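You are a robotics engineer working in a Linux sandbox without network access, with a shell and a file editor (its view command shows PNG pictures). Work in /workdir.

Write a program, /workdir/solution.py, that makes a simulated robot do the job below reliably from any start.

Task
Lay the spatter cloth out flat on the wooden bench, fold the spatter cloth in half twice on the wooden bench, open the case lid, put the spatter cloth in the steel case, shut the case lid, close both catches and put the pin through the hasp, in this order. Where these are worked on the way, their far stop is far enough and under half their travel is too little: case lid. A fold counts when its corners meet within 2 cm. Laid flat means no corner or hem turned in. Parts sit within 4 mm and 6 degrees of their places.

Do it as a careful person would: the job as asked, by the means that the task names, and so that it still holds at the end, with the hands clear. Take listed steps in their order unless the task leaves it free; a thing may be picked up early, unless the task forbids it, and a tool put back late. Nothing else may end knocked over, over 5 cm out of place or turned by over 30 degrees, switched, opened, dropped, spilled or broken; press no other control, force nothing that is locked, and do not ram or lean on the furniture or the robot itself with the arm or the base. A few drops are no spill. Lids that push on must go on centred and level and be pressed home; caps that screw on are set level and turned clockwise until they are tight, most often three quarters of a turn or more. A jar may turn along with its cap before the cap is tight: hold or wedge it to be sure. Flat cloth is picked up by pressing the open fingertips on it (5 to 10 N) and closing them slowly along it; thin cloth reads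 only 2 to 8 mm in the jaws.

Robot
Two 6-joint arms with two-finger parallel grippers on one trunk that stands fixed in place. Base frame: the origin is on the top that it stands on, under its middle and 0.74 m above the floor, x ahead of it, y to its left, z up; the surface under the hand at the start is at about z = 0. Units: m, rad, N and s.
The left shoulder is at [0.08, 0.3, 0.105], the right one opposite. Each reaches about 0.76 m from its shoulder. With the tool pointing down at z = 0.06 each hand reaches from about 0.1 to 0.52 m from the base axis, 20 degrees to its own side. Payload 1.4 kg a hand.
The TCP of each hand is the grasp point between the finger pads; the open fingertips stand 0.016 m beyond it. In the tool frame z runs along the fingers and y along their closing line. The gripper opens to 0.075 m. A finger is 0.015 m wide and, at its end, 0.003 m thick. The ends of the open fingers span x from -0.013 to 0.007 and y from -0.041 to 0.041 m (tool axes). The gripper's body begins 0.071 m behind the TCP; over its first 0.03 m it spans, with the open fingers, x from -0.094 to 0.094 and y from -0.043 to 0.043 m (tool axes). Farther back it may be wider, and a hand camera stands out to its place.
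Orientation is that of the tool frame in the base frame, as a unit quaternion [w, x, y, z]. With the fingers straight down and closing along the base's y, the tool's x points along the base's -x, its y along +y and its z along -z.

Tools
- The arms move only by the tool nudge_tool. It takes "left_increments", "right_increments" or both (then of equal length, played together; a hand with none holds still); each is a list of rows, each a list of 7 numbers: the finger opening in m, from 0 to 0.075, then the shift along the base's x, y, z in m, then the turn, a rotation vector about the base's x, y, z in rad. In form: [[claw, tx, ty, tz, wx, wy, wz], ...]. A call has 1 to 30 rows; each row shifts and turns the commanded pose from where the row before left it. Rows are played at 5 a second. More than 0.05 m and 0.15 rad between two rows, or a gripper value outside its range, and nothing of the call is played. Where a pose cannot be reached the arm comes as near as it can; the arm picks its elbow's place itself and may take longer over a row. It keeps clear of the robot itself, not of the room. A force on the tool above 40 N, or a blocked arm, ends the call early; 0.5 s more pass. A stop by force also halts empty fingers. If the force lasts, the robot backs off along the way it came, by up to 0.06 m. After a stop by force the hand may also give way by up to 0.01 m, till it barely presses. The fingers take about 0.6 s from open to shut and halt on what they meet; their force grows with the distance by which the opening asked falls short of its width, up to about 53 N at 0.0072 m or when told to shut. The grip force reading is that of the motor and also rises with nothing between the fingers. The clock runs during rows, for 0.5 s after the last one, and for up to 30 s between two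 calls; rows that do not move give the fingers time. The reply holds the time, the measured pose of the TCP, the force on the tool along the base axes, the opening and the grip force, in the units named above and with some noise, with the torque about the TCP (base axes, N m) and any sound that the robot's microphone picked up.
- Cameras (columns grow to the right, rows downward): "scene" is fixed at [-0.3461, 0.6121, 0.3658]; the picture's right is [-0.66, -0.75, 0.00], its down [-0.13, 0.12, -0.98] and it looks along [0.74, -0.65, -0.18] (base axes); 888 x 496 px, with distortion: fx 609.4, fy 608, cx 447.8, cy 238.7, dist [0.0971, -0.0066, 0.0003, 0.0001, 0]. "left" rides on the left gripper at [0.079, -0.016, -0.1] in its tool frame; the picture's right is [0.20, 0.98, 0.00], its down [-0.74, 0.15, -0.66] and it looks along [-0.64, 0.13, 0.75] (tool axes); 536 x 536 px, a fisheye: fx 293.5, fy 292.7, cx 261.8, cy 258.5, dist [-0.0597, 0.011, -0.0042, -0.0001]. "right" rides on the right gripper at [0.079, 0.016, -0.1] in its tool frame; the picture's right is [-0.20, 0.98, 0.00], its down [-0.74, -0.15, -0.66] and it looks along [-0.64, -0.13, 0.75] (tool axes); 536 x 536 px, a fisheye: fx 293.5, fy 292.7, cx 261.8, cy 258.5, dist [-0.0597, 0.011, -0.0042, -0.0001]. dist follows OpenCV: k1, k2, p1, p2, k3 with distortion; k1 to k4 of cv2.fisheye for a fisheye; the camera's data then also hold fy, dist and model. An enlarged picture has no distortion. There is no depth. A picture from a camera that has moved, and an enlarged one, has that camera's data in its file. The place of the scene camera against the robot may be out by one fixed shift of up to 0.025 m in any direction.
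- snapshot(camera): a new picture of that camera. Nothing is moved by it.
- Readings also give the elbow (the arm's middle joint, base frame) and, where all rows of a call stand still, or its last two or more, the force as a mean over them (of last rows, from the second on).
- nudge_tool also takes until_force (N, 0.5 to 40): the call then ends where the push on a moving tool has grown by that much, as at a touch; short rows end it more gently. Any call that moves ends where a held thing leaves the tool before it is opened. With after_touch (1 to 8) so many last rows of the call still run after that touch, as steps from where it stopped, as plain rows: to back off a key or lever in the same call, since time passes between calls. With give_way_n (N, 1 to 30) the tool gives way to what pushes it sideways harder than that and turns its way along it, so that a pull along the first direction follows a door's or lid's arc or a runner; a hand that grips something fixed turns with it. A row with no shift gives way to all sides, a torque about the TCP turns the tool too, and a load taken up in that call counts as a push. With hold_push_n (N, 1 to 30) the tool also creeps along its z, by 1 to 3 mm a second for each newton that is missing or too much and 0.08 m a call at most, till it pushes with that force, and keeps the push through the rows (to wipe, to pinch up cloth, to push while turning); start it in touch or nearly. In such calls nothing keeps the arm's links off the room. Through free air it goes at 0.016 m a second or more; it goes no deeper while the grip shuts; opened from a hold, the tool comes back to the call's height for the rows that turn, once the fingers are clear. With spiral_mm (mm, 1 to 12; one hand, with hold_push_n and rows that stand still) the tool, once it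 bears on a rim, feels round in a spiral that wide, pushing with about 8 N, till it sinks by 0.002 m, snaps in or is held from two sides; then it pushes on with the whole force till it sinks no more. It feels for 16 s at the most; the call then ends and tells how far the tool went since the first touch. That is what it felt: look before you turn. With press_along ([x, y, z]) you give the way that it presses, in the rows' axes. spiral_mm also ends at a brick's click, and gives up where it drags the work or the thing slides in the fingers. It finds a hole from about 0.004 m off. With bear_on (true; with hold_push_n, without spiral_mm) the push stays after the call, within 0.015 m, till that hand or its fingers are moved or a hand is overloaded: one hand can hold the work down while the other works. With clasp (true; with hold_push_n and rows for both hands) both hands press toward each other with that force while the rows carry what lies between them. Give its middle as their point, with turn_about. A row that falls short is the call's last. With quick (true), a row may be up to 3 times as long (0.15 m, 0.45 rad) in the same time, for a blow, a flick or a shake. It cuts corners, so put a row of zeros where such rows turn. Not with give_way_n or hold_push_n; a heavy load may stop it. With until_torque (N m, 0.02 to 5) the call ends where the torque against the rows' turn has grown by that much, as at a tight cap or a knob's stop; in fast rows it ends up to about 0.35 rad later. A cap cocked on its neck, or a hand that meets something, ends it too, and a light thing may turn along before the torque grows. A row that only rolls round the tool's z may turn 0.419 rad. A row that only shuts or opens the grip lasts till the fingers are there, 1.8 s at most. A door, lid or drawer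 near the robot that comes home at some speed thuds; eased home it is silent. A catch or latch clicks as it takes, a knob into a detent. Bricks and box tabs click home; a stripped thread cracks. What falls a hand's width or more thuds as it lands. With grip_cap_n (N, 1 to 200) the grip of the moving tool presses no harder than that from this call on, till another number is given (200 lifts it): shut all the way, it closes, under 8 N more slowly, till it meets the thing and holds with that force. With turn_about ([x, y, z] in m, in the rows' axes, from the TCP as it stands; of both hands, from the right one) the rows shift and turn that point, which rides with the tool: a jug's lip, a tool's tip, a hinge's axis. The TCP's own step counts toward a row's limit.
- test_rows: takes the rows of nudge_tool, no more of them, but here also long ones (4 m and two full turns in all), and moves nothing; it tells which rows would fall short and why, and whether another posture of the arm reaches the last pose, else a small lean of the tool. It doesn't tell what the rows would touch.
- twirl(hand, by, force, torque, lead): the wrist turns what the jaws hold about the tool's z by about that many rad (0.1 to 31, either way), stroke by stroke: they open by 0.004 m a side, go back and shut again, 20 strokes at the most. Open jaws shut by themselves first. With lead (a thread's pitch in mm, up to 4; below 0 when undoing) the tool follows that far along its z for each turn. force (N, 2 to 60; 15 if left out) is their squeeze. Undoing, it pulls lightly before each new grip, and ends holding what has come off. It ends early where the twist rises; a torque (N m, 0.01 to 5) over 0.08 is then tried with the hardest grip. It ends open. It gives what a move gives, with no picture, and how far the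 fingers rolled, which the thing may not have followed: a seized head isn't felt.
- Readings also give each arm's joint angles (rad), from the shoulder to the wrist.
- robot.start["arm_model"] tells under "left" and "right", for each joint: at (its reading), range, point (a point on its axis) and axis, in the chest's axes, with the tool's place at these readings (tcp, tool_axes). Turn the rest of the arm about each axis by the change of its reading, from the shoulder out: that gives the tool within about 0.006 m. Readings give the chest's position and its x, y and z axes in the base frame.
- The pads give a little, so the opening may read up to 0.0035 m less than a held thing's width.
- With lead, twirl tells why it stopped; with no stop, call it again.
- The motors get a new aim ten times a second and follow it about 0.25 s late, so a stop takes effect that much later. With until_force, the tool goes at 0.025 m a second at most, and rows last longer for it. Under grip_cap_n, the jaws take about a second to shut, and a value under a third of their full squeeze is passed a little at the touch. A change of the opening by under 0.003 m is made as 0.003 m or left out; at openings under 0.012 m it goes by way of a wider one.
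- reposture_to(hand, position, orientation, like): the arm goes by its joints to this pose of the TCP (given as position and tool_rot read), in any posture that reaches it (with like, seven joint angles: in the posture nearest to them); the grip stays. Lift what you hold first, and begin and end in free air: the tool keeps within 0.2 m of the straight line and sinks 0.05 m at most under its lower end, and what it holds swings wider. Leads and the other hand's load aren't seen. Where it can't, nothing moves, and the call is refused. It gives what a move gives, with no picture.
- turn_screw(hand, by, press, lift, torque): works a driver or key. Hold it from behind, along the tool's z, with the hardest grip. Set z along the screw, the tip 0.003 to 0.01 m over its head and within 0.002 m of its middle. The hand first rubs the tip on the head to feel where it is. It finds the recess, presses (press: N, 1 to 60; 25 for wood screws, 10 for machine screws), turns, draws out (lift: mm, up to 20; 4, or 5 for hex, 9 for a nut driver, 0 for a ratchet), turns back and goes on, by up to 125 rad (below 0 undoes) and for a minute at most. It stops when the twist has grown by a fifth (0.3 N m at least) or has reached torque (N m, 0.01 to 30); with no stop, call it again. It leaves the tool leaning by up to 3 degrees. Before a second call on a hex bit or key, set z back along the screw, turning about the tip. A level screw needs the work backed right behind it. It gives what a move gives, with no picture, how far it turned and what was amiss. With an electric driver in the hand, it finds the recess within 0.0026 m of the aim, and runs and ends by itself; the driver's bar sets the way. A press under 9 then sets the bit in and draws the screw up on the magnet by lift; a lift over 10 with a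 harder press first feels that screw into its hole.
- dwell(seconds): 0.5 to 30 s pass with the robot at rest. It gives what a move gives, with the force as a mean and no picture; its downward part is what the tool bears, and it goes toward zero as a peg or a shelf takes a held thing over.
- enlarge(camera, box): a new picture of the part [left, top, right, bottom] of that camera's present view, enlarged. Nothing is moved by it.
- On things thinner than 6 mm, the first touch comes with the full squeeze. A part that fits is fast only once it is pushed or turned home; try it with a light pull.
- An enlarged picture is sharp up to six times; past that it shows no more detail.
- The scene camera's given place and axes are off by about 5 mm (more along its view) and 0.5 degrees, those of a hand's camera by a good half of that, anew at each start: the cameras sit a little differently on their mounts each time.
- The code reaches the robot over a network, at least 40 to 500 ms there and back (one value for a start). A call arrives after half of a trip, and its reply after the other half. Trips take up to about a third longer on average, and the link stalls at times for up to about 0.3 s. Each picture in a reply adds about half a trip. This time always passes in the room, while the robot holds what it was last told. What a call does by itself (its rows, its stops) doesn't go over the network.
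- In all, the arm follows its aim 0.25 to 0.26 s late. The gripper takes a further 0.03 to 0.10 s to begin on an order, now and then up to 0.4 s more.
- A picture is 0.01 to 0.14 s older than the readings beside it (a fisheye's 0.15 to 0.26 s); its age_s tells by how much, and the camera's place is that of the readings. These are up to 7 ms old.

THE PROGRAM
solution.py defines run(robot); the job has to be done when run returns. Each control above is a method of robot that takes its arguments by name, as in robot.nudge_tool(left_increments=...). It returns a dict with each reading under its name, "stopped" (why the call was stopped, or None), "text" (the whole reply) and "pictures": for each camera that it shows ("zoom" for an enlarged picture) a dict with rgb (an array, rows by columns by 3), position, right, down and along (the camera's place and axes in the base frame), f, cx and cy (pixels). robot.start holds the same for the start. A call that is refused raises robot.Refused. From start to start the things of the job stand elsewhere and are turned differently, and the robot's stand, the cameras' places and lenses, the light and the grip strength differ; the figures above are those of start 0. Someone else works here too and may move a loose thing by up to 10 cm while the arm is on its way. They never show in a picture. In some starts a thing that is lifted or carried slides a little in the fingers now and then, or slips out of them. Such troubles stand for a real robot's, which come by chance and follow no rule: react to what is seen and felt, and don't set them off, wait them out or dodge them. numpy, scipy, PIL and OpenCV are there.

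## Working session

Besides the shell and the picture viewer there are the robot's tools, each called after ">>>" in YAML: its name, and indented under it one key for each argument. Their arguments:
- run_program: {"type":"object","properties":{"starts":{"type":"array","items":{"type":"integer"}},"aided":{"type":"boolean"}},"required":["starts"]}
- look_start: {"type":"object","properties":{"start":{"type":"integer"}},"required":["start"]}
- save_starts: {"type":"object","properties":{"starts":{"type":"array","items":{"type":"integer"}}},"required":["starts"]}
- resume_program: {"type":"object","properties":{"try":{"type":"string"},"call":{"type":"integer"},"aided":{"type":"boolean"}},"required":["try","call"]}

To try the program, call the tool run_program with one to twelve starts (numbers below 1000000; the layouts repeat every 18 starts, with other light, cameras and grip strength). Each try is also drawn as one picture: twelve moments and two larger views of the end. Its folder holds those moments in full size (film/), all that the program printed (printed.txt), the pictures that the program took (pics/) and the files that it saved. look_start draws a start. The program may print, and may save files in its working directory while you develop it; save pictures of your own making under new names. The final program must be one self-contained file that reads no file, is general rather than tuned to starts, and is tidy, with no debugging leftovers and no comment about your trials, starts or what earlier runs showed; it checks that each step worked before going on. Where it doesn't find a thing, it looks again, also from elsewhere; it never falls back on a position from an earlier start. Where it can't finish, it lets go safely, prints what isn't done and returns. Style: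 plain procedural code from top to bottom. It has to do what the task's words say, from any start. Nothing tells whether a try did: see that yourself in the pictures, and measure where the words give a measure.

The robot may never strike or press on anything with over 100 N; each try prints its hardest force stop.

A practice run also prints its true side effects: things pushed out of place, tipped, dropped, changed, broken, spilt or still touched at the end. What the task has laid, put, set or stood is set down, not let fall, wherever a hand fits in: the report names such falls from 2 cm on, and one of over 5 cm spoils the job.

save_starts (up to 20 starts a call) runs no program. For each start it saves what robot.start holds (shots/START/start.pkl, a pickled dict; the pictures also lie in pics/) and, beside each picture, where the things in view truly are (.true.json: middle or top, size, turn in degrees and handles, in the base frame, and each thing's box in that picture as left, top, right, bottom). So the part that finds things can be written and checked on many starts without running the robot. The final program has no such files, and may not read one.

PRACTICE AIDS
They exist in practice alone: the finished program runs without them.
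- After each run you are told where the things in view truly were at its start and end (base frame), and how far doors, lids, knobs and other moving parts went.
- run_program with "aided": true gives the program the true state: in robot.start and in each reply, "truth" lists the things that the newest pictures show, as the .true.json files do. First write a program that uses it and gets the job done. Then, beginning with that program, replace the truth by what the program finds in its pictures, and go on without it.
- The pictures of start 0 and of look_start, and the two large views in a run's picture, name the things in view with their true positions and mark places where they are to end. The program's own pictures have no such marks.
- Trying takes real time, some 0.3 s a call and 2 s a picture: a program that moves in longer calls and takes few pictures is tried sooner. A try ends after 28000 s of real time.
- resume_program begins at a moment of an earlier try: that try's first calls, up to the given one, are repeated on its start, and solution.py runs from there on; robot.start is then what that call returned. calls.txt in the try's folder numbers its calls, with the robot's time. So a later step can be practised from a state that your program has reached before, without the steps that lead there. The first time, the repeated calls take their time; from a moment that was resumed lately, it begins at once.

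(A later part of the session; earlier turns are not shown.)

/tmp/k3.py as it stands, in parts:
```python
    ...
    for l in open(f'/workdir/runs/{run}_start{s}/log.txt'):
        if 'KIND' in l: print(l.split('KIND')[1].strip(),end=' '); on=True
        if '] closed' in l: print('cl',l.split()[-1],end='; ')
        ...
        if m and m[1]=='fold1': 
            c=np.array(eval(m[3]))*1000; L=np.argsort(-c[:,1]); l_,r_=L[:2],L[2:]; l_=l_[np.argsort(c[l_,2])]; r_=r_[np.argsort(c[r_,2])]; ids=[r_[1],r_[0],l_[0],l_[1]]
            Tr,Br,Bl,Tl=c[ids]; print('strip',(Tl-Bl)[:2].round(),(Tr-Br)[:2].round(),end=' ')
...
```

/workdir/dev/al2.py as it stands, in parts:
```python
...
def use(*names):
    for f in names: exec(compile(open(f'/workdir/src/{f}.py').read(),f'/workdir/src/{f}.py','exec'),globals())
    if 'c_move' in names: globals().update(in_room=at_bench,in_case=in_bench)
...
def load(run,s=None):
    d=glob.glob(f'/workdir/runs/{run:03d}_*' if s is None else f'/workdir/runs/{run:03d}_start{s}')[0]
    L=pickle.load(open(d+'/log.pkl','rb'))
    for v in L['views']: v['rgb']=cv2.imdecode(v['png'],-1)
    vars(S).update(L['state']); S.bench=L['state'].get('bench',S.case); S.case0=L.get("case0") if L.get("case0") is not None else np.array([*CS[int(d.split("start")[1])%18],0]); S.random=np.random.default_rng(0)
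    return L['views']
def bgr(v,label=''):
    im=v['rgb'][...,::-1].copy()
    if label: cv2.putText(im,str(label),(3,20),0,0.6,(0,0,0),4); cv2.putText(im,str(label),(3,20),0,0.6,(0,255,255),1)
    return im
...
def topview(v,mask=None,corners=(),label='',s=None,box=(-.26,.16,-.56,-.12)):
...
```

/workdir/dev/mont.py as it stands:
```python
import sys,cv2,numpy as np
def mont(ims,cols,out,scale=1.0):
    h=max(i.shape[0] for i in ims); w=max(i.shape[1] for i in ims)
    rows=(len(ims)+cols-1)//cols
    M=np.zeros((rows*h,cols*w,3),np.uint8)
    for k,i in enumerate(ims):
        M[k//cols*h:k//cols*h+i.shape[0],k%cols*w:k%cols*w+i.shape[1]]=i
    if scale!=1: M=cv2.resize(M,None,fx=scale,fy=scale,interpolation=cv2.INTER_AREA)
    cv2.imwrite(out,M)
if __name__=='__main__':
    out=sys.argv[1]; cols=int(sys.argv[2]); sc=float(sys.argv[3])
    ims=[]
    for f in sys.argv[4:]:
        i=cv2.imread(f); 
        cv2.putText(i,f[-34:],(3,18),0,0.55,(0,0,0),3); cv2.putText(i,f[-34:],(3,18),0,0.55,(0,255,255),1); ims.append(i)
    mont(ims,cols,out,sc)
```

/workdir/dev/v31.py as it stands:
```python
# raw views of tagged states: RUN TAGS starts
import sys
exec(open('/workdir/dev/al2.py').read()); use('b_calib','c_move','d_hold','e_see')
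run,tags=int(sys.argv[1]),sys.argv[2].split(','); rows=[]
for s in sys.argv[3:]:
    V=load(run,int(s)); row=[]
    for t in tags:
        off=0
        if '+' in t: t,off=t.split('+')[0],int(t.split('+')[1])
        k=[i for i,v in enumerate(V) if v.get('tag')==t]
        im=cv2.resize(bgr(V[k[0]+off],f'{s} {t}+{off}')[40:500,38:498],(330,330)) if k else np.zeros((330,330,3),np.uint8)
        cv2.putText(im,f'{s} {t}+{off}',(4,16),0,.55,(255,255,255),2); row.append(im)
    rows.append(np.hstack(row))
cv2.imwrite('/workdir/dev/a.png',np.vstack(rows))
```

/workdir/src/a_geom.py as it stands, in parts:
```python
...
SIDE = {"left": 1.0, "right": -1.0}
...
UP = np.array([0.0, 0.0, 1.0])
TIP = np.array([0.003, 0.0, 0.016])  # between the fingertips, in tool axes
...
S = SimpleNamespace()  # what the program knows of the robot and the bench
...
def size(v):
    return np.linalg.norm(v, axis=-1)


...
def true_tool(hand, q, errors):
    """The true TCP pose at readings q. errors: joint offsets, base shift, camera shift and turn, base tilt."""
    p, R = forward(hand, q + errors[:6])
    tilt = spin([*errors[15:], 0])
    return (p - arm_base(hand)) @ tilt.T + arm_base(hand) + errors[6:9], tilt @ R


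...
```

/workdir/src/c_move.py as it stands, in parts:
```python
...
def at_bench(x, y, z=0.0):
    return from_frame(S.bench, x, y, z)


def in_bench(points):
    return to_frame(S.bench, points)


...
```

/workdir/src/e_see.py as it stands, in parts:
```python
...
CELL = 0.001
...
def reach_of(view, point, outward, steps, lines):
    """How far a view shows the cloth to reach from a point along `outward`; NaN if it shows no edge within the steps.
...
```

View /workdir/dev/a.png

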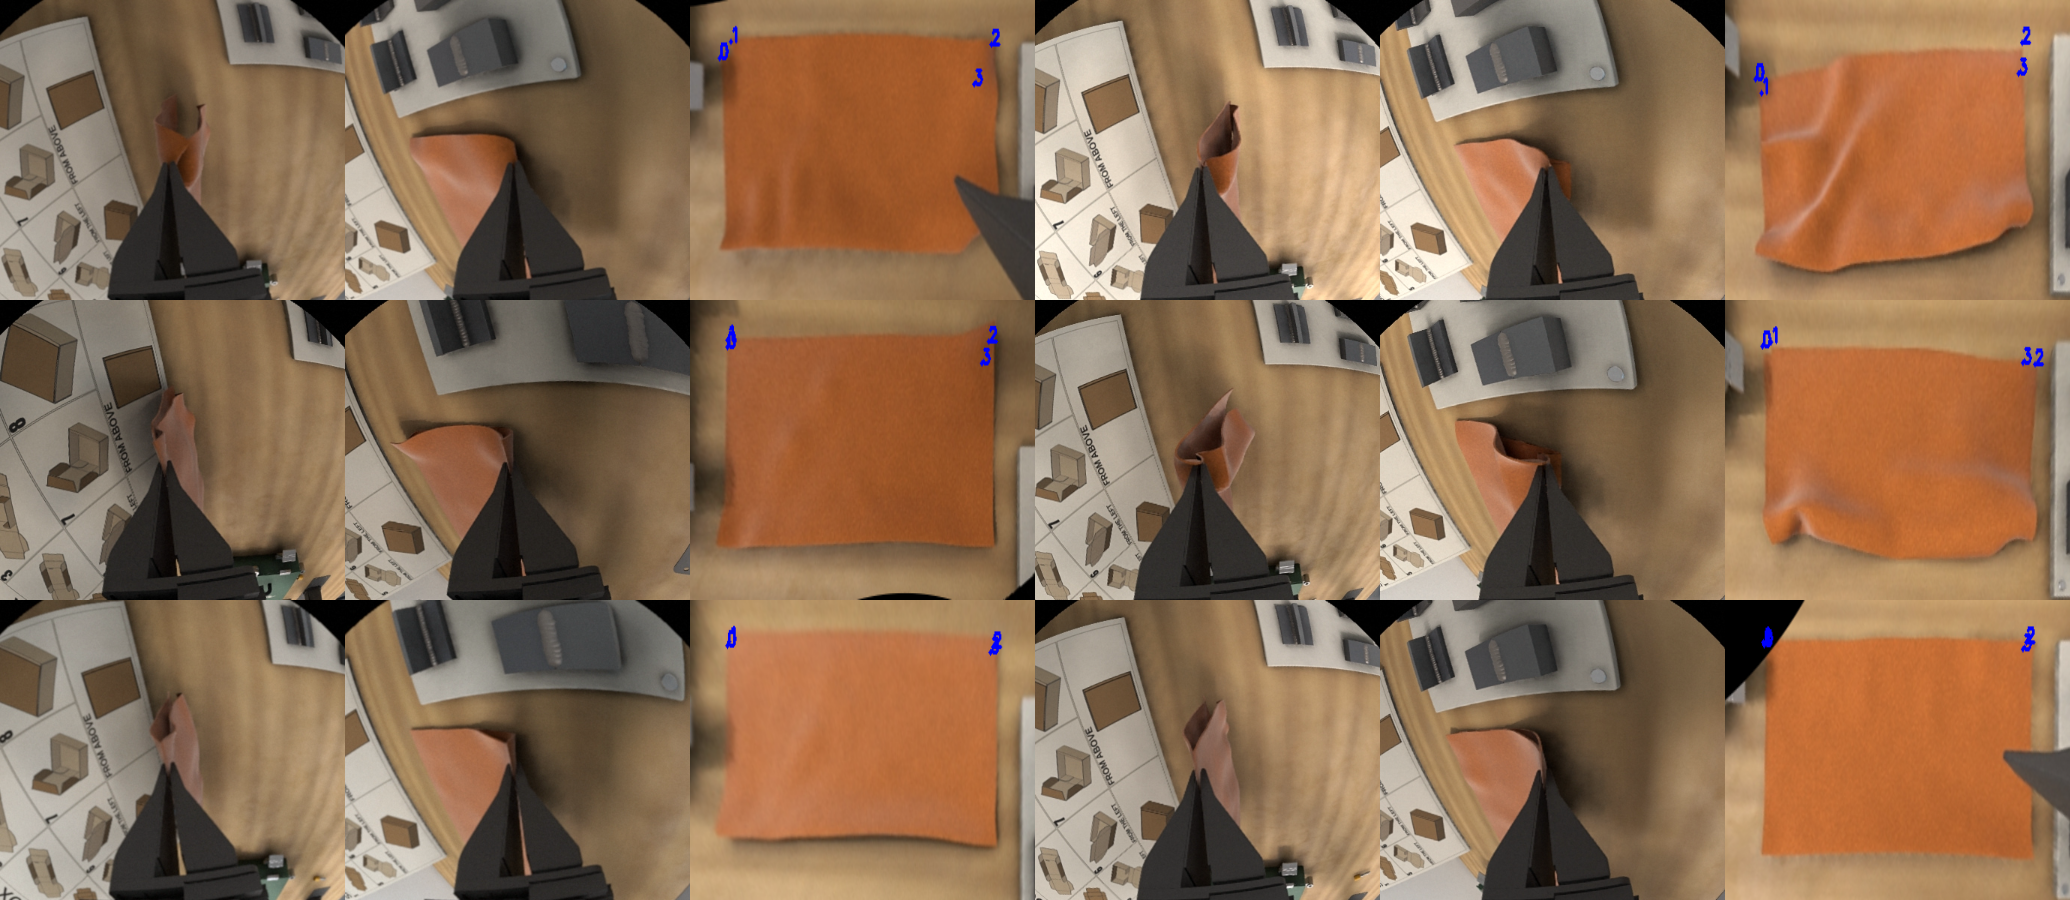

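```bash
cd /workdir; cat > dev/f3.py <<'E'
import sys,re
exec(open('/workdir/dev/al2.py').read()); use('b_calib','c_move','d_hold','e_see')
from scipy.stats import theilslopes
cs=lambda v:at_bench(*(np.array(v['truth']['spatter cloth']['own_corners'])-S.case0).T)
def tp(v): p,R=true_tool(v['hand'],v['q'],v['errors']); return p+R@TIP,R
rows=[]
for run in map(int,sys.argv[1:]):
  for d in sorted(glob.glob(f'/workdir/runs/{run:03d}_*')):
    s=int(d.split('start')[1]); V=load(run,s); L=open(d+'/log.txt').read().split('\n')
    wid={int(re.search(r'view (\d+)',L[k-1])[1]):float(l.split()[-1]) for k,l in enumerate(L) if '] pinched' in l}
    for i,v in enumerate(V):
        if v['where'][-2:]==['raise_middle','pinch'] and v['hand']=='left' and V[i-1]['where'][-1]!='pinch' and i+6<len(V) and 'halves_match' in V[i+4]['where']:
            way=V[i-1]['way']; res=None
            if V[i+6].get('tag')=='hang':
                J=[k for k in range(i,min(i+16,len(V))) if V[k].get('tag')=='fold1']
                if J: res=cs(V[J[0]])
            out=f'{run}/{s:<3d}'
            for k,h in enumerate(SIDE):
                u=V[i+k]; t,R=tp(u); n=SIDE[h]*np.cross(way,UP); C=cs(u); ids=np.argsort(-SIDE[h]*in_bench(C)[:,1])[:2]; ids=ids[np.argsort(C[ids,0])]
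                ins=reach_of(u,t,-n,np.arange(-.01,.06,CELL),np.arange(-.09,.091,.005)[:,None]*way)
                b,a=(reach_of(u,t,sg*way,np.arange(.03,.21,CELL),np.arange(-.01,.1,.005)[:,None]*n) for sg in(-1,1))
                te=V[i+4+k]; t3,_=tp(te); C3=cs(te)[ids]; t2,_=tp(V[i+2+k]); C2=cs(V[i+2+k])[ids]
                out+=f' | {h[0]} in {1000*ins:2.0f} off {500*(b-a):4.1f} z {1000*t[2]:4.1f} ln {R[:,2]@n:4.1f} x{R[:,0]@n:2.0f} w {1000*wid[i+2+k]:.1f} g {303-1000*size(C2[0]-C2[1]):3.0f} miss {1000*(C3.sum(0)-2*t3)@way:3.0f} sum {1000*size(C3[0]-C3[1]):.0f}'
                out+=' => %2.0f'%(1000*size(res[ids[0]]-res[ids[1]])) if res is not None else '      '
            print(out)
E
python3 dev/f3.py 42 43 44 45
```

```text
42/109 | l in 22 off -0.6 z  1.1 ln  0.2 x-1 w 2.6 g  42 miss  -2 sum 184       | r in 20 off  9.9 z  2.1 ln -0.0 x-1 w 2.6 g  75 miss -15 sum 180      
42/111 | l in 18 off -1.0 z  5.5 ln  0.3 x-1 w 2.4 g  43 miss   8 sum 191       | r in 26 off  4.4 z -0.1 ln -0.1 x-1 w 2.0 g  55 miss   1 sum 183      
42/115 | l in 27 off 18.4 z -0.2 ln  0.3 x-1 w 2.3 g  45 miss   6 sum 184       | r in 23 off  7.6 z -0.5 ln -0.1 x-1 w 2.3 g  71 miss  -4 sum 169      
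42/115 | l in 27 off  0.8 z -0.1 ln  0.3 x-1 w 2.3 g  42 miss   6 sum 191       | r in 20 off  7.3 z -0.8 ln -0.1 x-1 w 2.3 g  74 miss  -8 sum 161      
42/115 | l in 27 off  2.9 z -0.4 ln  0.3 x-1 w 2.3 g  49 miss  10 sum 176       | r in 25 off  3.5 z -0.8 ln -0.1 x-1 w 2.3 g  51 miss   2 sum 181      
42/116 | l in 24 off  0.6 z  1.2 ln  0.1 x-1 w 2.3 g  43 miss  10 sum 204       | r in 19 off  8.2 z  1.2 ln  0.0 x-1 w 2.3 g  75 miss  -6 sum 170      
42/120 | l in 22 off  2.0 z  4.7 ln  0.3 x-1 w 2.2 g  38 miss  -3 sum 211       | r in 27 off  8.6 z -3.0 ln -0.1 x-1 w 2.5 g  85 miss  -2 sum 155      
42/16  | l in 22 off  0.8 z  1.7 ln  0.1 x-1 w 2.3 g  39 miss   6 sum 189       | r in 19 off  5.4 z  3.3 ln  0.0 x-1 w 1.8 g  81 miss -33 sum 207      
42/16  | l in 22 off  1.1 z  1.3 ln  0.1 x-1 w 2.6 g  40 miss  -2 sum 201       | r in 19 off  3.9 z  4.2 ln -0.0 x-1 w 2.6 g  55 miss  -1 sum 185      
42/6   | l in 22 off -1.4 z  2.0 ln  0.2 x-1 w 2.3 g  39 miss   2 sum 205       | r in 21 off  5.9 z -0.3 ln -0.1 x-1 w 2.3 g  75 miss   5 sum 170      
42/6   | l in 19 off -2.2 z  2.0 ln  0.2 x-1 w 2.6 g  41 miss   5 sum 202       | r in 24 off  5.5 z -0.8 ln -0.1 x-1 w 2.6 g  76 miss   0 sum 161      
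42/6   | l in 21 off -3.6 z  2.0 ln  0.2 x-1 w 2.3 g  38 miss   0 sum 208       | r in 23 off  3.3 z -0.3 ln -0.1 x-1 w 2.3 g  48 miss  17 sum 188      
43/0   | l in 22 off  0.5 z -0.6 ln  0.2 x-1 w 2.2 g  39 miss  11 sum 180       | r in 20 off -1.3 z  2.1 ln -0.0 x-1 w 2.2 g  41 miss  16 sum 190      
43/0   | l in 25 off -0.1 z -0.6 ln  0.1 x-1 w 2.6 g  40 miss  11 sum 209 =>  7 | r in 19 off  5.8 z  1.9 ln -0.1 x-1 w 2.1 g  70 miss  13 sum 191 => 59
43/10  | l in 25 off  3.8 z  2.0 ln  0.3 x-1 w 2.1 g  71 miss -19 sum 184       | r in 20 off  1.9 z  0.8 ln -0.1 x-1 w 2.4 g  52 miss  10 sum 194      
43/10  | l in 21 off -2.9 z  1.8 ln  0.3 x-1 w 2.5 g  37 miss   6 sum 201 => 11 | r in 20 off  4.0 z  0.7 ln -0.1 x-1 w 1.8 g  60 miss   0 sum 185 => 47
43/108 | l in 25 off  2.0 z  1.8 ln  0.2 x-1 w 2.3 g  40 miss   6 sum 208 =>  6 | r in 15 off  2.7 z  3.4 ln -0.0 x-1 w 2.3 g  43 miss  -4 sum 192 =>  5
43/109 | l in 24 off  0.7 z  0.9 ln  0.1 x-1 w 2.0 g  40 miss  -1 sum 205 =>  5 | r in 25 off  3.4 z  2.2 ln  0.0 x-1 w 2.3 g  52 miss   2 sum 195 =>  6
43/115 | l in 27 off  9.0 z -0.8 ln  0.4 x-1 w 2.3 g  44 miss   2 sum 211 =>  5 | r in 20 off  2.0 z -0.3 ln -0.1 x-1 w 2.3 g  56 miss   8 sum 191 =>  7
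43/116 | l in 21 off  0.5 z  1.5 ln  0.1 x-1 w 2.1 g  43 miss  11 sum 181 =>  3 | r in 21 off -0.5 z  1.1 ln  0.0 x-1 w 2.3 g  48 miss   4 sum 192 =>  8
43/120 | l in 19 off -2.2 z  3.5 ln  0.3 x-1 w 2.2 g  44 miss   5 sum 175       | r in 26 off  1.1 z -2.3 ln -0.1 x-1 w 2.2 g  54 miss  11 sum 193      
43/120 | l in 24 off  2.1 z  3.1 ln  0.3 x-1 w 2.2 g  38 miss   5 sum 193 => 13 | r in 20 off  2.8 z -2.2 ln -0.0 x-1 w 2.2 g  68 miss  -4 sum 181 => 14
43/121 | l in 22 off  2.2 z  2.7 ln  0.2 x-1 w 2.2 g  45 miss  -4 sum 195 =>  4 | r in 29 off  0.4 z  2.2 ln -0.1 x-1 w 2.2 g  51 miss   6 sum 199 =>  5
43/16  | l in 21 off  2.0 z  1.2 ln  0.1 x-1 w 2.7 g  78 miss -12 sum 175       | r in 19 off -0.7 z  3.0 ln  0.0 x-1 w 2.5 g  48 miss   6 sum 190      
43/16  | l in 26 off -1.2 z  1.4 ln  0.0 x-1 w 2.5 g  42 miss  -9 sum 175 =>  7 | r in 18 off -1.8 z  2.9 ln  0.1 x-1 w 2.7 g  45 miss   3 sum 197 =>  4
43/4   | l in 31 off -1.0 z  1.0 ln  0.2 x-1 w 2.3 g  46 miss   6 sum 195 =>  4 | r in 19 off  1.5 z  0.5 ln -0.1 x-1 w 2.5 g  45 miss  10 sum 188 =>  5
43/6   | l in 21 off -1.1 z  2.5 ln  0.2 x-1 w 2.3 g  39 miss   5 sum 205 =>  5 | r in 24 off  1.9 z -1.1 ln -0.0 x-1 w 1.7 g  55 miss  17 sum 189 => 12
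43/7   | l in 27 off 19.9 z  0.2 ln  0.3 x-1 w 2.0 g  60 miss -12 sum 174       | r in 20 off  0.9 z  1.2 ln -0.1 x-1 w 2.3 g  46 miss  -1 sum 180      
43/7   | l in 24 off 18.1 z  0.2 ln  0.3 x-1 w 2.3 g  44 miss  10 sum 198 =>  6 | r in 23 off -0.6 z  1.5 ln -0.1 x-1 w 2.3 g  55 miss   4 sum 184 =>  9
44/0   | l in 26 off -1.5 z  0.4 ln  0.2 x-1 w 2.2 g  38 miss  20 sum 180       | r in 22 off  2.3 z  2.3 ln -0.0 x-1 w 2.1 g  47 miss   9 sum 195      
44/0   | l in 26 off  3.2 z -0.3 ln  0.2 x-1 w 2.6 g  37 miss  11 sum 198       | r in 20 off  0.9 z  2.4 ln -0.1 x-1 w 2.7 g  65 miss  -7 sum 169      
44/0   | l in 25 off  3.2 z -0.2 ln  0.2 x-1 w 1.9 g  39 miss   8 sum 205 =>  3 | r in 20 off -2.0 z  2.1 ln -0.1 x-1 w 2.2 g  46 miss  11 sum 197 =>  5
44/10  | l in 25 off  0.5 z  1.5 ln  0.3 x-1 w 2.5 g  43 miss  -0 sum 198 =>  2 | r in 24 off  2.1 z  1.2 ln -0.1 x-1 w 2.5 g  52 miss   6 sum 193 =>  8
44/108 | l in 20 off  3.4 z  2.4 ln  0.2 x-1 w 2.0 g  40 miss  -3 sum 201 =>  2 | r in 17 off  3.2 z  3.2 ln -0.0 x-1 w 2.0 g  51 miss   3 sum 195 =>  3
44/109 | l in 20 off  8.5 z  0.3 ln  0.2 x-1 w 1.7 g  25 miss -14 sum 225       | r in 22 off  2.0 z  2.7 ln -0.0 x-1 w 2.3 g  51 miss   7 sum 183      
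44/109 | l in 25 off  0.5 z  0.7 ln  0.1 x-1 w 2.3 g  41 miss   8 sum 180       | r in 18 off  2.5 z  3.0 ln -0.0 x-1 w 2.6 g  51 miss   9 sum 174      
44/110 | l in 22 off  4.0 z -1.1 ln  0.2 x-1 w 2.1 g  42 miss   5 sum 195 =>  7 | r in 20 off  2.2 z  2.6 ln -0.1 x-1 w 2.5 g  43 miss   1 sum 193 =>  7
44/111 | l in 15 off  2.8 z  4.7 ln  0.3 x-1 w 2.4 g  51 miss  -9 sum 161       | r in 21 off  2.5 z -0.1 ln -0.0 x-1 w 2.4 g  50 miss  -3 sum 187      
44/115 | l in 29 off  2.1 z -0.1 ln  0.3 x-1 w 2.3 g  41 miss  12 sum 200       | r in 23 off  4.3 z -0.7 ln -0.1 x-1 w 2.3 g  70 miss -12 sum 188      
44/115 | l in 27 off  1.6 z  0.3 ln  0.3 x-1 w 2.5 g  43 miss   2 sum 174       | r in 21 off -0.2 z -0.9 ln -0.1 x-1 w 2.3 g  57 miss   8 sum 184      
44/115 | l in 25 off  4.2 z -0.3 ln  0.3 x-1 w 2.3 g  42 miss   7 sum 205 =>  2 | r in 24 off -1.4 z -0.8 ln -0.0 x-1 w 2.3 g  54 miss  10 sum 186 =>  8
44/116 | l in 17 off  0.3 z  1.9 ln  0.0 x-1 w 2.5 g  43 miss  12 sum 190 =>  5 | r in 24 off  2.1 z  1.6 ln  0.1 x-1 w 2.3 g  51 miss   4 sum 191 =>  9
44/4   | l in 29 off  0.8 z  0.8 ln  0.3 x-1 w 2.3 g  42 miss   7 sum 190       | r in 20 off  7.3 z  0.1 ln -0.1 x-1 w 2.1 g  46 miss -30 sum 183      
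44/4   | l in 29 off  0.2 z  0.2 ln  0.3 x-1 w 2.1 g  39 miss   6 sum 207 =>  5 | r in 21 off  3.9 z  0.3 ln -0.0 x-1 w 2.3 g  44 miss   5 sum 184 =>  5
44/6   | l in 22 off -1.1 z  2.1 ln  0.2 x-1 w 2.6 g  37 miss   5 sum 191       | r in 21 off  1.0 z -0.6 ln -0.0 x-1 w 2.6 g  42 miss  27 sum 183      
44/6   | l in 21 off -0.2 z  2.1 ln  0.2 x-1 w 2.6 g  44 miss  12 sum 190 =>  7 | r in 24 off  2.9 z -0.7 ln -0.1 x-1 w 2.3 g  55 miss  19 sum 187 => 10
44/7   | l in 22 off  5.3 z  0.5 ln  0.3 x-1 w 1.6 g  20 miss  -9 sum 235       | r in 18 off  2.0 z  1.1 ln -0.0 x-1 w 2.0 g  75 miss -18 sum 180      
44/7   | l in 20 off 21.0 z  0.3 ln  0.4 x-1 w 2.0 g  49 miss -30 sum 211       | r in 21 off -1.1 z  1.1 ln -0.1 x-1 w 2.3 g  47 miss  -1 sum 185      
44/7   | l in 22 off  0.3 z  0.7 ln  0.3 x-1 w 2.3 g  45 miss   6 sum 182 =>  4 | r in 19 off -2.9 z  1.3 ln -0.1 x-1 w 2.3 g  49 miss   2 sum 188 =>  5
45/0   | l in 23 off -0.8 z -0.1 ln  0.2 x-1 w 2.6 g  40 miss  19 sum 186 =>  9 | r in 22 off  3.5 z  2.3 ln -0.0 x-1 w 2.4 g  52 miss  16 sum 196 => 11
45/10  | l in 28 off  1.5 z  1.9 ln  0.3 x-1 w 2.2 g  45 miss   5 sum 207 =>  3 | r in 25 off  0.2 z  0.9 ln -0.1 x-1 w 2.4 g  45 miss   8 sum 187 =>  7
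45/108 | l in 23 off  2.0 z  2.1 ln  0.2 x-1 w 2.3 g  42 miss   5 sum 206 =>  4 | r in 21 off  2.6 z  3.4 ln -0.0 x-1 w 2.3 g  45 miss   1 sum 187 =>  5
45/109 | l in 20 off  3.0 z  0.6 ln  0.1 x-1 w 2.6 g  42 miss   2 sum 209 => 10 | r in 22 off  1.4 z  2.2 ln  0.0 x-1 w 2.6 g  47 miss   0 sum 182 =>  6
45/115 | l in 27 off 22.7 z  0.2 ln  0.4 x-1 w 2.3 g  48 miss   3 sum 199 => 12 | r in 22 off  2.4 z -0.5 ln -0.1 x-1 w 2.1 g  51 miss   3 sum 195 => 22
45/121 | l in 23 off  4.0 z  2.2 ln  0.2 x-1 w 2.5 g  46 miss   6 sum 200 =>  4 | r in 25 off  1.5 z  2.3 ln -0.1 x-1 w 2.2 g  45 miss   9 sum 187 =>  9
45/16  | l in 26 off  1.7 z  2.3 ln  0.1 x-1 w 2.2 g  40 miss   3 sum 206 =>  5 | r in 23 off  3.8 z  3.2 ln -0.0 x-1 w 2.3 g  46 miss   3 sum 194 => 19
45/6   | l in 23 off -0.9 z  2.5 ln  0.1 x-1 w 2.3 g  42 miss  12 sum 164       | r in 24 off  3.4 z -0.9 ln -0.1 x-1 w 1.7 g  60 miss  11 sum 188      
45/6   | l in 22 off  2.1 z  2.4 ln  0.2 x-1 w 2.3 g  43 miss  12 sum 175       | r in 24 off  3.1 z -0.8 ln -0.0 x-1 w 2.0 g  53 miss  21 sum 184      
45/6   | l in 22 off  1.4 z  2.4 ln  0.2 x-1 w 2.0 g  37 miss  12 sum 203 => 11 | r in 24 off  2.9 z -0.8 ln -0.1 x-1 w 2.3 g  55 miss  13 sum 193 => 14
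45/7   | l in 26 off 22.0 z  0.3 ln  0.4 x-1 w 2.3 g  46 miss   6 sum 203 => 18 | r in 22 off  4.2 z  1.4 ln -0.1 x-1 w 1.6 g  59 miss  -1 sum 196 => 36
```

```bash
cd /workdir; sed -i "s/if 'KIND' in l: print(l.split('KIND')\[1\].strip(),end=' '); on=True/if 'KIND' in l: print(l.split('KIND')[1].strip(),end=' ')\n        if 'UNFOLD' in l: break/; s/ids=\[r_\[1\],r_\[0\],l_\[0\],l_\[1\]\]/ids=[r_[1],r_[0],l_[0],l_[1]]; on=True/" /tmp/k3.py; python3 /tmp/k3.py 045 10 108 0 109 16 | cut -c1-200; for s in 10 108 0 109 16; do echo -n "$s: "; awk '/ridge2/{on=1} on&&/\] (hems|on_edge|pinched|take_packet|lean)/{print} /UNFOLD/{exit}' runs/045_start$s/log.txt | cut -d']' -f2- | sed -E 's/(\.[0-9]{3})[0-9]*/\1/g; s/([0-9]{2})\.[0-9]+/\1/g; s/ right//' | tr '\n' ';'; echo; done
```

```text
== 10 ['packet'] 0.007 strip [2. 1.] [ 5. -4.] gather 21/16; pull60 81/77; over 81/77; closed 93/97; cl 0.0042; tent 158/159; 
  hang      42  20,-9,z70 -10,-10,z44 -6,8,z41 -6,12,z46
  draped    49  22,-27,z1 -12,8,z1 -6,11,z2 -6,9,z5
  fold2     48  22,-26,z1 -12,8,z1 -6,10,z2 -6,8,z5
== 108 ['tent'] 0.016 strip [ 3. -2.] [ 4. -3.] gather 17/16; pull60 76/76; over 76/76; closed 83/81; cl 0.0041; tent 152/149; 
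  fold2    134  1,-68,z3 -3,-64,z1 1,66,z1 1,65,z2
== 0 [] 0.011 strip [ 7. -6.] [ 7. -9.] gather 25/20; pull60 70/65; over 69/64; closed 85/106; cl 0.0032; tent 147/165; 
  fold2    140  13,-64,z5 14,-57,z5 -17,73,z2 -11,48,z3
== 109 [] 0.016 strip [ 9. -4.] [ 4. -5.] gather 16/14; pull60 72/72; over 72/72; closed 82/77; cl 0.0036; tent 152/147; 
  hang      27  7,-12,z45 -6,-8,z40 -7,5,z40 7,14,z48
  draped    16  8,-7,z1 -5,2,z1 -5,2,z3 2,3,z6
  fold2     16  8,-7,z1 -5,2,z1 -5,2,z3 2,2,z6
  round     16  8,-7,z1 -5,2,z1 -5,2,z3 2,2,z6
  closed    17  9,-7,z1 -5,3,z1 -5,2,z3 1,2,z6cl 0.004; 
  hang      35  14,-17,z24 -8,-7,z17 -4,9,z20 -2,15,z24
  draped    21  12,-7,z1 -8,3,z2 -2,1,z3 -2,3,z6
  again     21  11,-7,z1 -7,3,z2 -3,1,z3 -2,3,z6
  packet    21  11,-7,z1 -7,3,z2 -3,1,z3 -2,3,z6
  round     21  11,-7,z1 -7,3,z2 -3,1,z3 -2,3,z6
  closed    21  11,-7,z1 -7,4,z2 -3,1,z3 -2,3,z6cl 0.004; 
  hang      46  4,-24,z23 -3,-3,z18 -2,13,z20 2,15,z48
  draped    19  8,-10,z5 -4,0,z5 -4,4,z6 0,6,z10
  stowed    19  8,-10,z5 -4,0,z5 -4,4,z6 0,6,z10
== 16 [] 0.007 strip [5. 0.] [16. -8.] gather 27/19; pull60 77/73; over 77/73; closed 89/83; cl 0.0038; tent 156/150; 
  hang      37  4,-14,z45 -8,-14,z47 -2,8,z44 6,20,z51
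  draped    10  4,-4,z1 -5,1,z2 -1,1,z3 3,2,z6
  fold2     10  4,-4,z1 -5,1,z2 -1,1,z3 3,1,z6
  round     10  4,-4,z1 -5,1,z2 -1,1,z3 3,1,z6
  closed    11  4,-4,z1 -5,2,z2 -1,1,z3 3,1,z6cl 0.0038; 
  hang      26  8,-9,z22 -6,-11,z19 2,7,z19 -4,14,z19
  draped    19  9,-9,z1 -5,1,z1 -1,3,z4 -3,5,z7
  again     19  9,-9,z1 -5,1,z1 -1,3,z4 -3,5,z7
  packet    19  9,-9,z1 -5,1,z1 -1,3,z4 -3,5,z7
  round     19  9,-9,z1 -5,1,z1 -1,3,z4 -3,5,z7
  closed    19  9,-8,z1 -5,2,z1 -1,2,z4 -3,4,z7cl 0.0035; 
  hang      36  4,-14,z21 -4,-8,z19 2,10,z19 -2,12,z45
  draped    37  7,2,z5 1,7,z6 3,12,z8 -11,-22,z11
  stowed    37  7,2,z5 1,8,z6 3,12,z8 -11,-22,z11
10:  hems [154,156] true [-155,-154,146,150] 0.067; on_edge 0.5; pinched 0.003; hems [117,117] true [-117,-116,106,109] 0.003; hems [115,102] true [-118,-118,87,92] 0.004; hems [80,74] true [-83,-82,61,62] 0.004; lean [0.01,0.533,-0.845];
108:  hems [156,160] true [-159,-157,146,149] 0.067; on_edge 4.847; pinched 0.004; hems [118,124] true [-120,-117,107,110] 0.004; hems [113,119] true [-115,-114,105,108] 0.004; hems [79,82] true [-83,-82,68,72] 0.004;
0:  hems [154,155] true [-158,-152,146,154] 0.067; on_edge 3.5; pinched 0.003; hems [129,119] true [-126,-122,104,114] 0.003; hems [117,112] true [-116,-88,99,107] 0.003; hems [90,76] true [-90,-64,62,71] 0.003;
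109:  hems [159,154] true [-162,-159,143,148] 0.068; on_edge 1.409; pinched 0.003; hems [122,120] true [-123,-119,107,111] 0.003; hems [113,117] true [-115,-114,106,111] 0.003; hems [78,81] true [-79,-79,72,77] 0.003; lean [0.016,0.540,-0.841]; take_packet 0.026 0.75 [0.027,0.681,-0.731] 0.016; on_edge -4.9; lean [-0.004,0.542,-0.840]; take_packet 0.026 0.75 [0.028,0.682,-0.730] 0.011; on_edge -5.5; lean [0.070,0.099,-0.992];
16:  hems [157,157] true [-156,-156,139,147] 0.068; on_edge 2.798; pinched 0.003; hems [121,129] true [-122,-121,104,109] 0.003; hems [114,123] true [-115,-115,99,105] 0.003; hems [80,85] true [-80,-80,66,73] 0.003; lean [0.013,0.538,-0.842]; take_packet 0.028 0.75 [-0.019,0.682,-0.730] 0.007; on_edge -6.278; lean [-0.044,0.542,-0.838]; take_packet 0.022 0.75 [-0.006,0.681,-0.731] 0.011; on_edge -12; lean [0.029,0.123,-0.991];
```

```bash
cd /workdir; python3 dev/v31.py 45 gathered,pull60,over,closed,tent,hang,draped 10 0 108 109 16; python3 -c "
import cv2;a=cv2.imread('/workdir/dev/a.png');cv2.imwrite('/workdir/dev/a.png',cv2.resize(a,None,fx=.85,fy=.85,interpolation=cv2.INTER_AREA))"
```

```text
(no output)
```

View /workdir/dev/a.png

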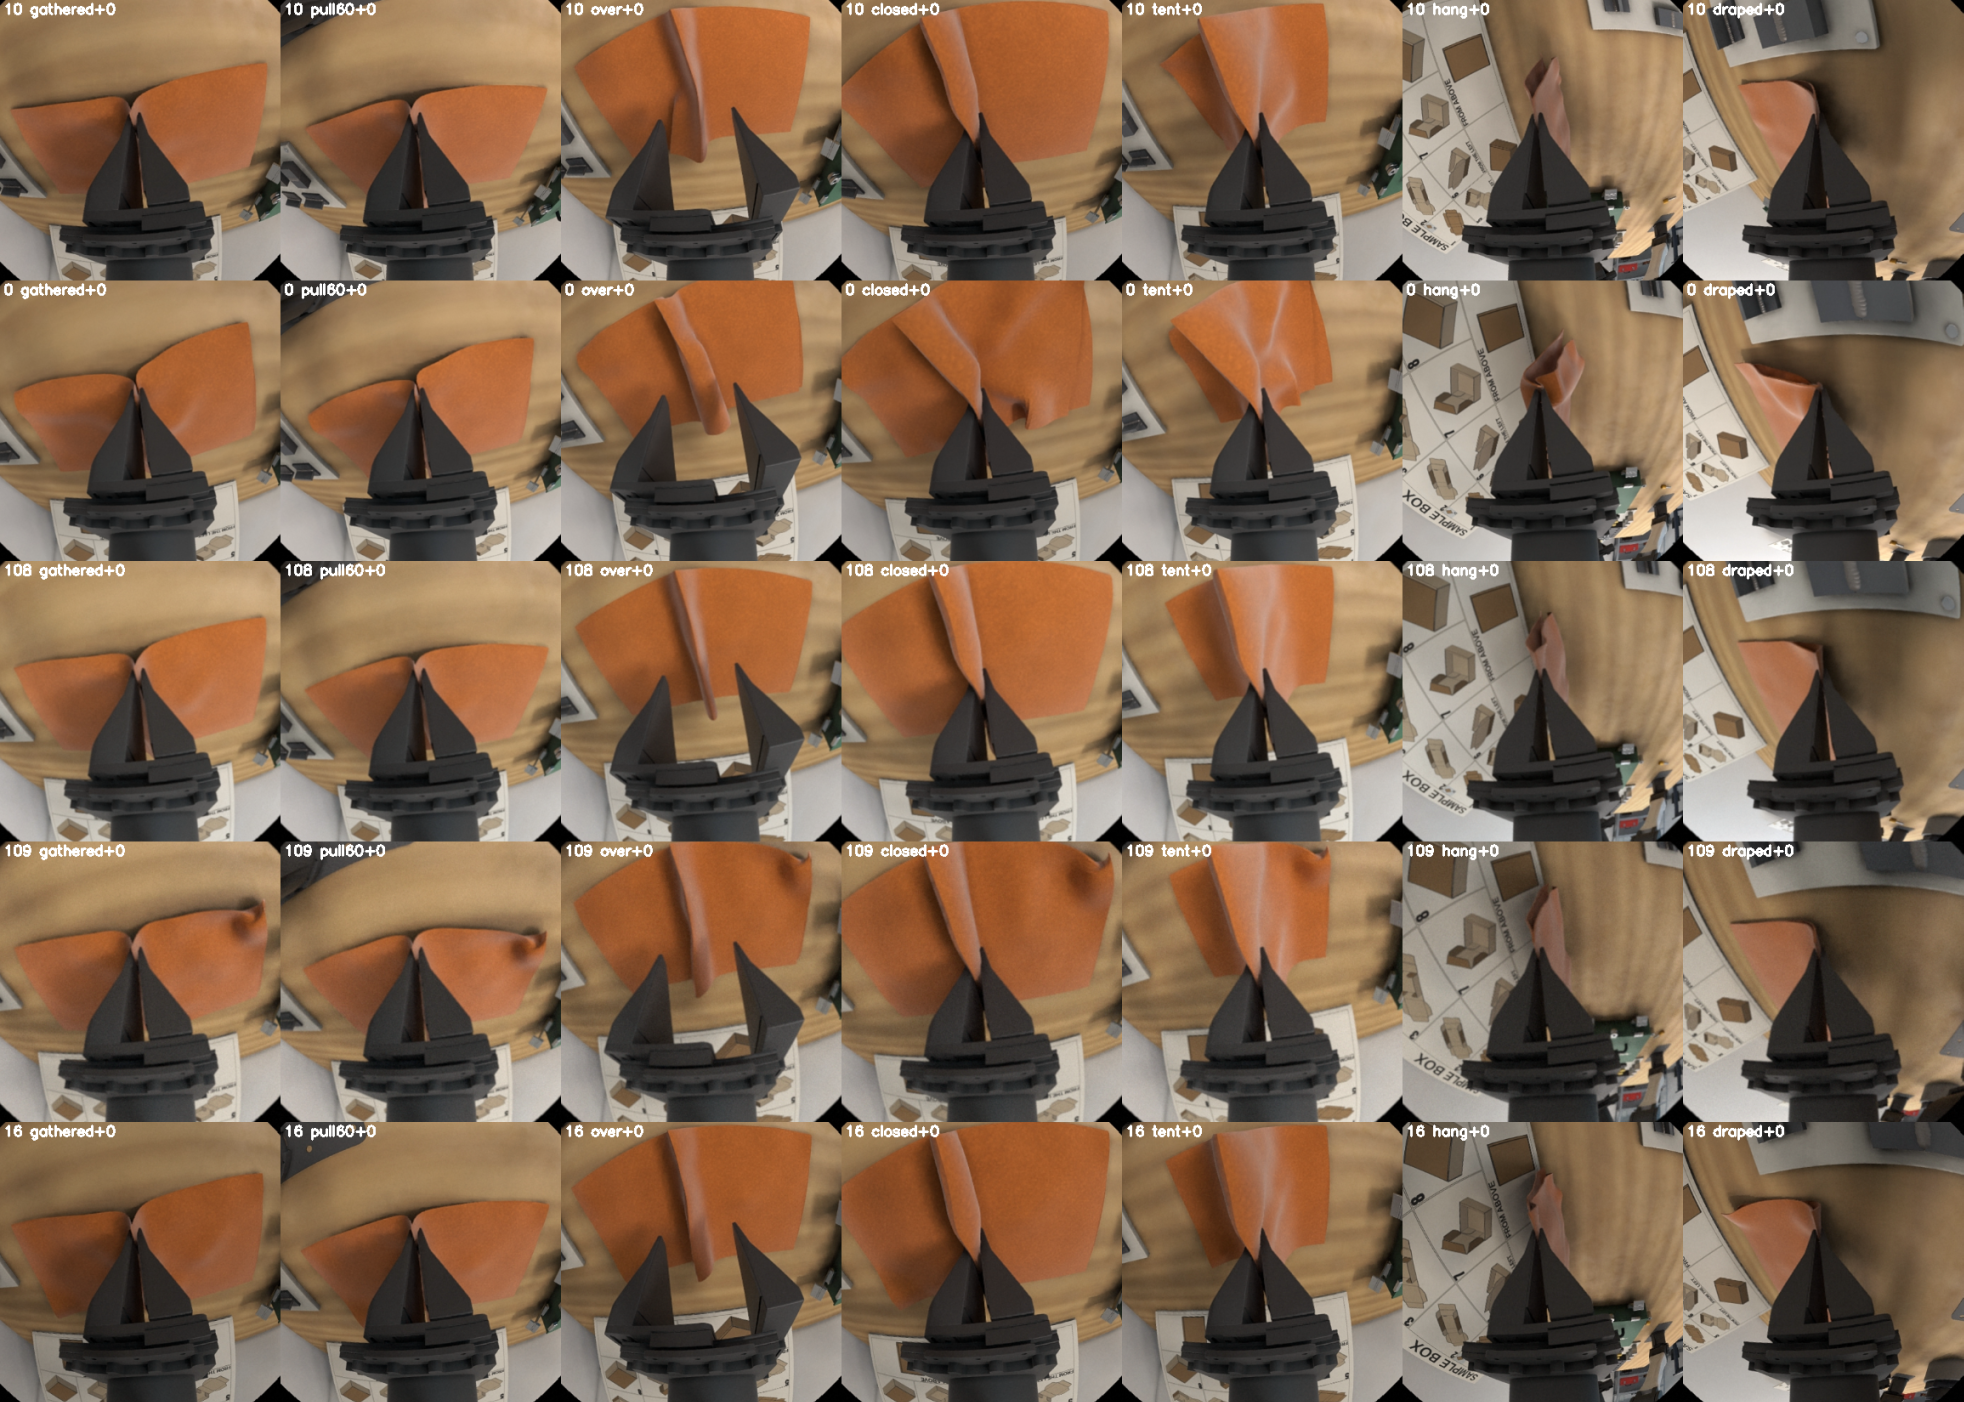

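```bash
cd /workdir; for s in 6 7 115; do awk '/UNFOLD/{on=1} on&&/\] (open_strip|pinched|span|STATE|  view.*(hang|pinch))/{print; n++} n>15{exit}' runs/045_start$s/log.txt | grep -v "span.*pull [-012]" | cut -d']' -f2- | cut -c1-190; done; cat > /tmp/v3.py <<'E'
exec(open('/workdir/dev/al2.py').read()); use('b_calib','c_move','d_hold','e_see','f_flat')
ims=[]
for s in (6,7,115):
    V=load(45,s); I=[k for k,v in enumerate(V) if 'open_strip' in v['where']]
    for k in (I[1],I[3]): ims.append(cv2.resize(bgr(V[k],f'{s}')[0:400,40:500],(345,300)))
    ims.append(cv2.resize(bgr(V[I[4]],f'{s}')[50:450,330:790],(345,300)))
    k=[k for k,v in enumerate(V) if v.get('tag')=='unfold'][0]
    ims.append(cv2.resize(topview(V[k-1],s=s,label=s,box=(-.30,.10,-.55,-.11)),(345,300)))
    J=[k for k,v in enumerate(V) if 'shake_out' in v['where'] and not v.get('hand')]
    ims.append(cv2.resize(bgr(V[J[0]],f'{s}')[0:400,330:790],(345,300)))
    ims.append(cv2.resize(topview(V[J[0]+1],s=s,label=s,box=(-.30,.10,-.55,-.11)),(345,300)))
for s in (10,108,0):
    V=load(45,s); J=[k for k,v in enumerate(V) if 'shake_out' in v['where'] and not v.get('hand')]
    ims.append(cv2.resize(bgr(V[J[0]],f'{s}')[0:400,330:790],(345,300)))
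    ims.append(cv2.resize(topview(V[J[0]+1],s=s,label=s,box=(-.30,.10,-.55,-.11)),(345,300)))
mont(ims,6,'/workdir/dev/a.png',1.0)
E
python3 /tmp/v3.py
```

```text
 open_strip 0.0794
   view 95 left unfold/open_strip/pinch [[-0.036,-0.174,0.001],[-0.034,-0.184,0.003],[-0.05,-0.491,0.004],[-0.049,-0.476,0.001]] 0.5 0.028
   view 96 right unfold/open_strip/pinch [[-0.036,-0.174,0.001],[-0.034,-0.184,0.003],[-0.05,-0.491,0.004],[-0.049,-0.476,0.001]] 0.5 0.028
   view 97 left unfold/open_strip/pinch [[-0.034,-0.176,0.001],[-0.048,-0.205,0.003],[-0.06,-0.482,0.027],[-0.049,-0.473,0.012]] 0.44 0.037
 pinched left 0.002
   view 98 right unfold/open_strip/pinch [[-0.034,-0.176,0.001],[-0.048,-0.205,0.003],[-0.06,-0.482,0.027],[-0.049,-0.473,0.012]] 0.44 0.037
 pinched right 0.0029
 span 0.2653 pull 3.04
   view 99 None swap_hems/lay_lower_half/hang [[-0.097,-0.195,0.04],[-0.089,-0.208,0.282],[-0.095,-0.478,0.327],[-0.084,-0.476,0.061]] 0.12 0.327
 STATE unfold 0.45 0.034 [[-0.121,-0.168,0.001],[-0.046,-0.187,0.006],[-0.046,-0.482,0.018],[-0.121,-0.468,0.001]] pairs mm [78.0,78.0,300.0,295.0,323.0,291.0]
   view 104 right unfold/shake_out/pinch [[-0.121,-0.168,0.001],[-0.046,-0.187,0.006],[-0.046,-0.482,0.018],[-0.121,-0.468,0.001]] 0.45 0.034
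   view 105 right unfold/shake_out/pinch [[-0.089,-0.153,0.001],[-0.029,-0.177,0.023],[-0.048,-0.469,0.018],[-0.113,-0.453,0.001]] 0.4 0.051
 open_strip 22.82
 open_strip 5.931
   view 40 left unfold/open_strip/pinch [[-0.04,-0.17,0.001],[-0.028,-0.183,0.002],[-0.034,-0.483,0.001],[-0.062,-0.458,0.002]] 0.52 0.022
   view 41 right unfold/open_strip/pinch [[-0.04,-0.17,0.001],[-0.028,-0.183,0.002],[-0.034,-0.483,0.001],[-0.062,-0.458,0.002]] 0.52 0.022
   view 42 left unfold/open_strip/pinch [[-0.055,-0.18,0.001],[-0.04,-0.192,0.001],[-0.04,-0.491,0.001],[-0.053,-0.463,0.007]] 0.44 0.036
 pinched left 0
   view 43 right unfold/open_strip/pinch [[-0.055,-0.18,0.001],[-0.04,-0.192,0.001],[-0.04,-0.491,0.001],[-0.053,-0.463,0.007]] 0.44 0.036
 pinched right 0.002
 STATE unfold 0.45 0.032 [[-0.055,-0.18,0.001],[-0.04,-0.192,0.001],[-0.033,-0.492,0.001],[-0.053,-0.463,0.007]] pairs mm [19.0,36.0,283.0,300.0,313.0,271.0]
   view 48 right unfold/shake_out/pinch [[-0.055,-0.18,0.001],[-0.04,-0.192,0.001],[-0.033,-0.492,0.001],[-0.053,-0.463,0.007]] 0.45 0.032
   view 49 right unfold/shake_out/pinch [[-0.037,-0.181,0.001],[-0.041,-0.2,0.029],[-0.02,-0.482,0.001],[-0.051,-0.46,0.003]] 0.47 0.046
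 pinched right 0.0023
 STATE flat 0.31 0.048 [[-0.106,-0.233,0.001],[-0.253,-0.431,0.017],[-0.07,-0.298,0.004],[-0.102,-0.292,0.005]] pairs mm [247.0,33.0,59.0,227.0,74.0,206.0]
 STATE turned 0.3 0.052 [[-0.24,-0.329,0.006],[0.008,-0.421,0.017],[-0.19,-0.272,0.001],[-0.196,-0.301,0.006]] pairs mm [265.0,30.0,52.0,248.0,76.0,237.0]
 STATE near 0.34 0.039 [[-0.276,-0.45,0.001],[0.008,-0.409,0.015],[-0.252,-0.367,0.001],[-0.244,-0.42,0.003]] pairs mm [287.0,54.0,44.0,264.0,86.0,253.0]
 STATE near 0.41 0.034 [[-0.322,-0.388,0.013],[-0.05,-0.357,0.015],[-0.3,-0.226,0.001],[-0.302,-0.391,0.014]] pairs mm [274.0,166.0,20.0,283.0,164.0,254.0]
 open_strip 5.183
   view 38 left unfold/open_strip/pinch [[-0.062,-0.167,0.001],[-0.063,-0.176,0.002],[-0.037,-0.475,0.001],[-0.059,-0.471,0.001]] 0.5 0.027
   view 39 right unfold/open_strip/pinch [[-0.062,-0.167,0.001],[-0.063,-0.176,0.002],[-0.037,-0.475,0.001],[-0.059,-0.471,0.001]] 0.5 0.027
   view 40 left unfold/open_strip/pinch [[-0.049,-0.187,0.001],[-0.075,-0.191,0.009],[-0.039,-0.466,0.02],[-0.052,-0.465,0.002]] 0.43 0.042
 pinched left 0.0023
   view 41 right unfold/open_strip/pinch [[-0.049,-0.187,0.001],[-0.075,-0.191,0.009],[-0.039,-0.466,0.02],[-0.052,-0.465,0.002]] 0.43 0.042
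 pinched right 0.0037
 span 0.2653 pull 3.28
   view 42 None swap_hems/lay_lower_half/hang [[-0.048,-0.328,0.112],[-0.094,-0.189,0.291],[-0.095,-0.466,0.31],[-0.098,-0.472,0.287]] 0.24 0.315
 STATE unfold 0.39 0.04 [[0.082,-0.325,0.001],[-0.044,-0.19,0.018],[-0.033,-0.476,0.031],[-0.034,-0.466,0.026]] pairs mm [185.0,11.0,184.0,287.0,192.0,276.0]Traceback (most recent call last):
  File "/tmp/v3.py", line 6, in <module>
    ims.append(cv2.resize(bgr(V[I[4]],f'{s}')[50:450,330:790],(345,300)))
                                ~^^^
IndexError: list index out of range
```

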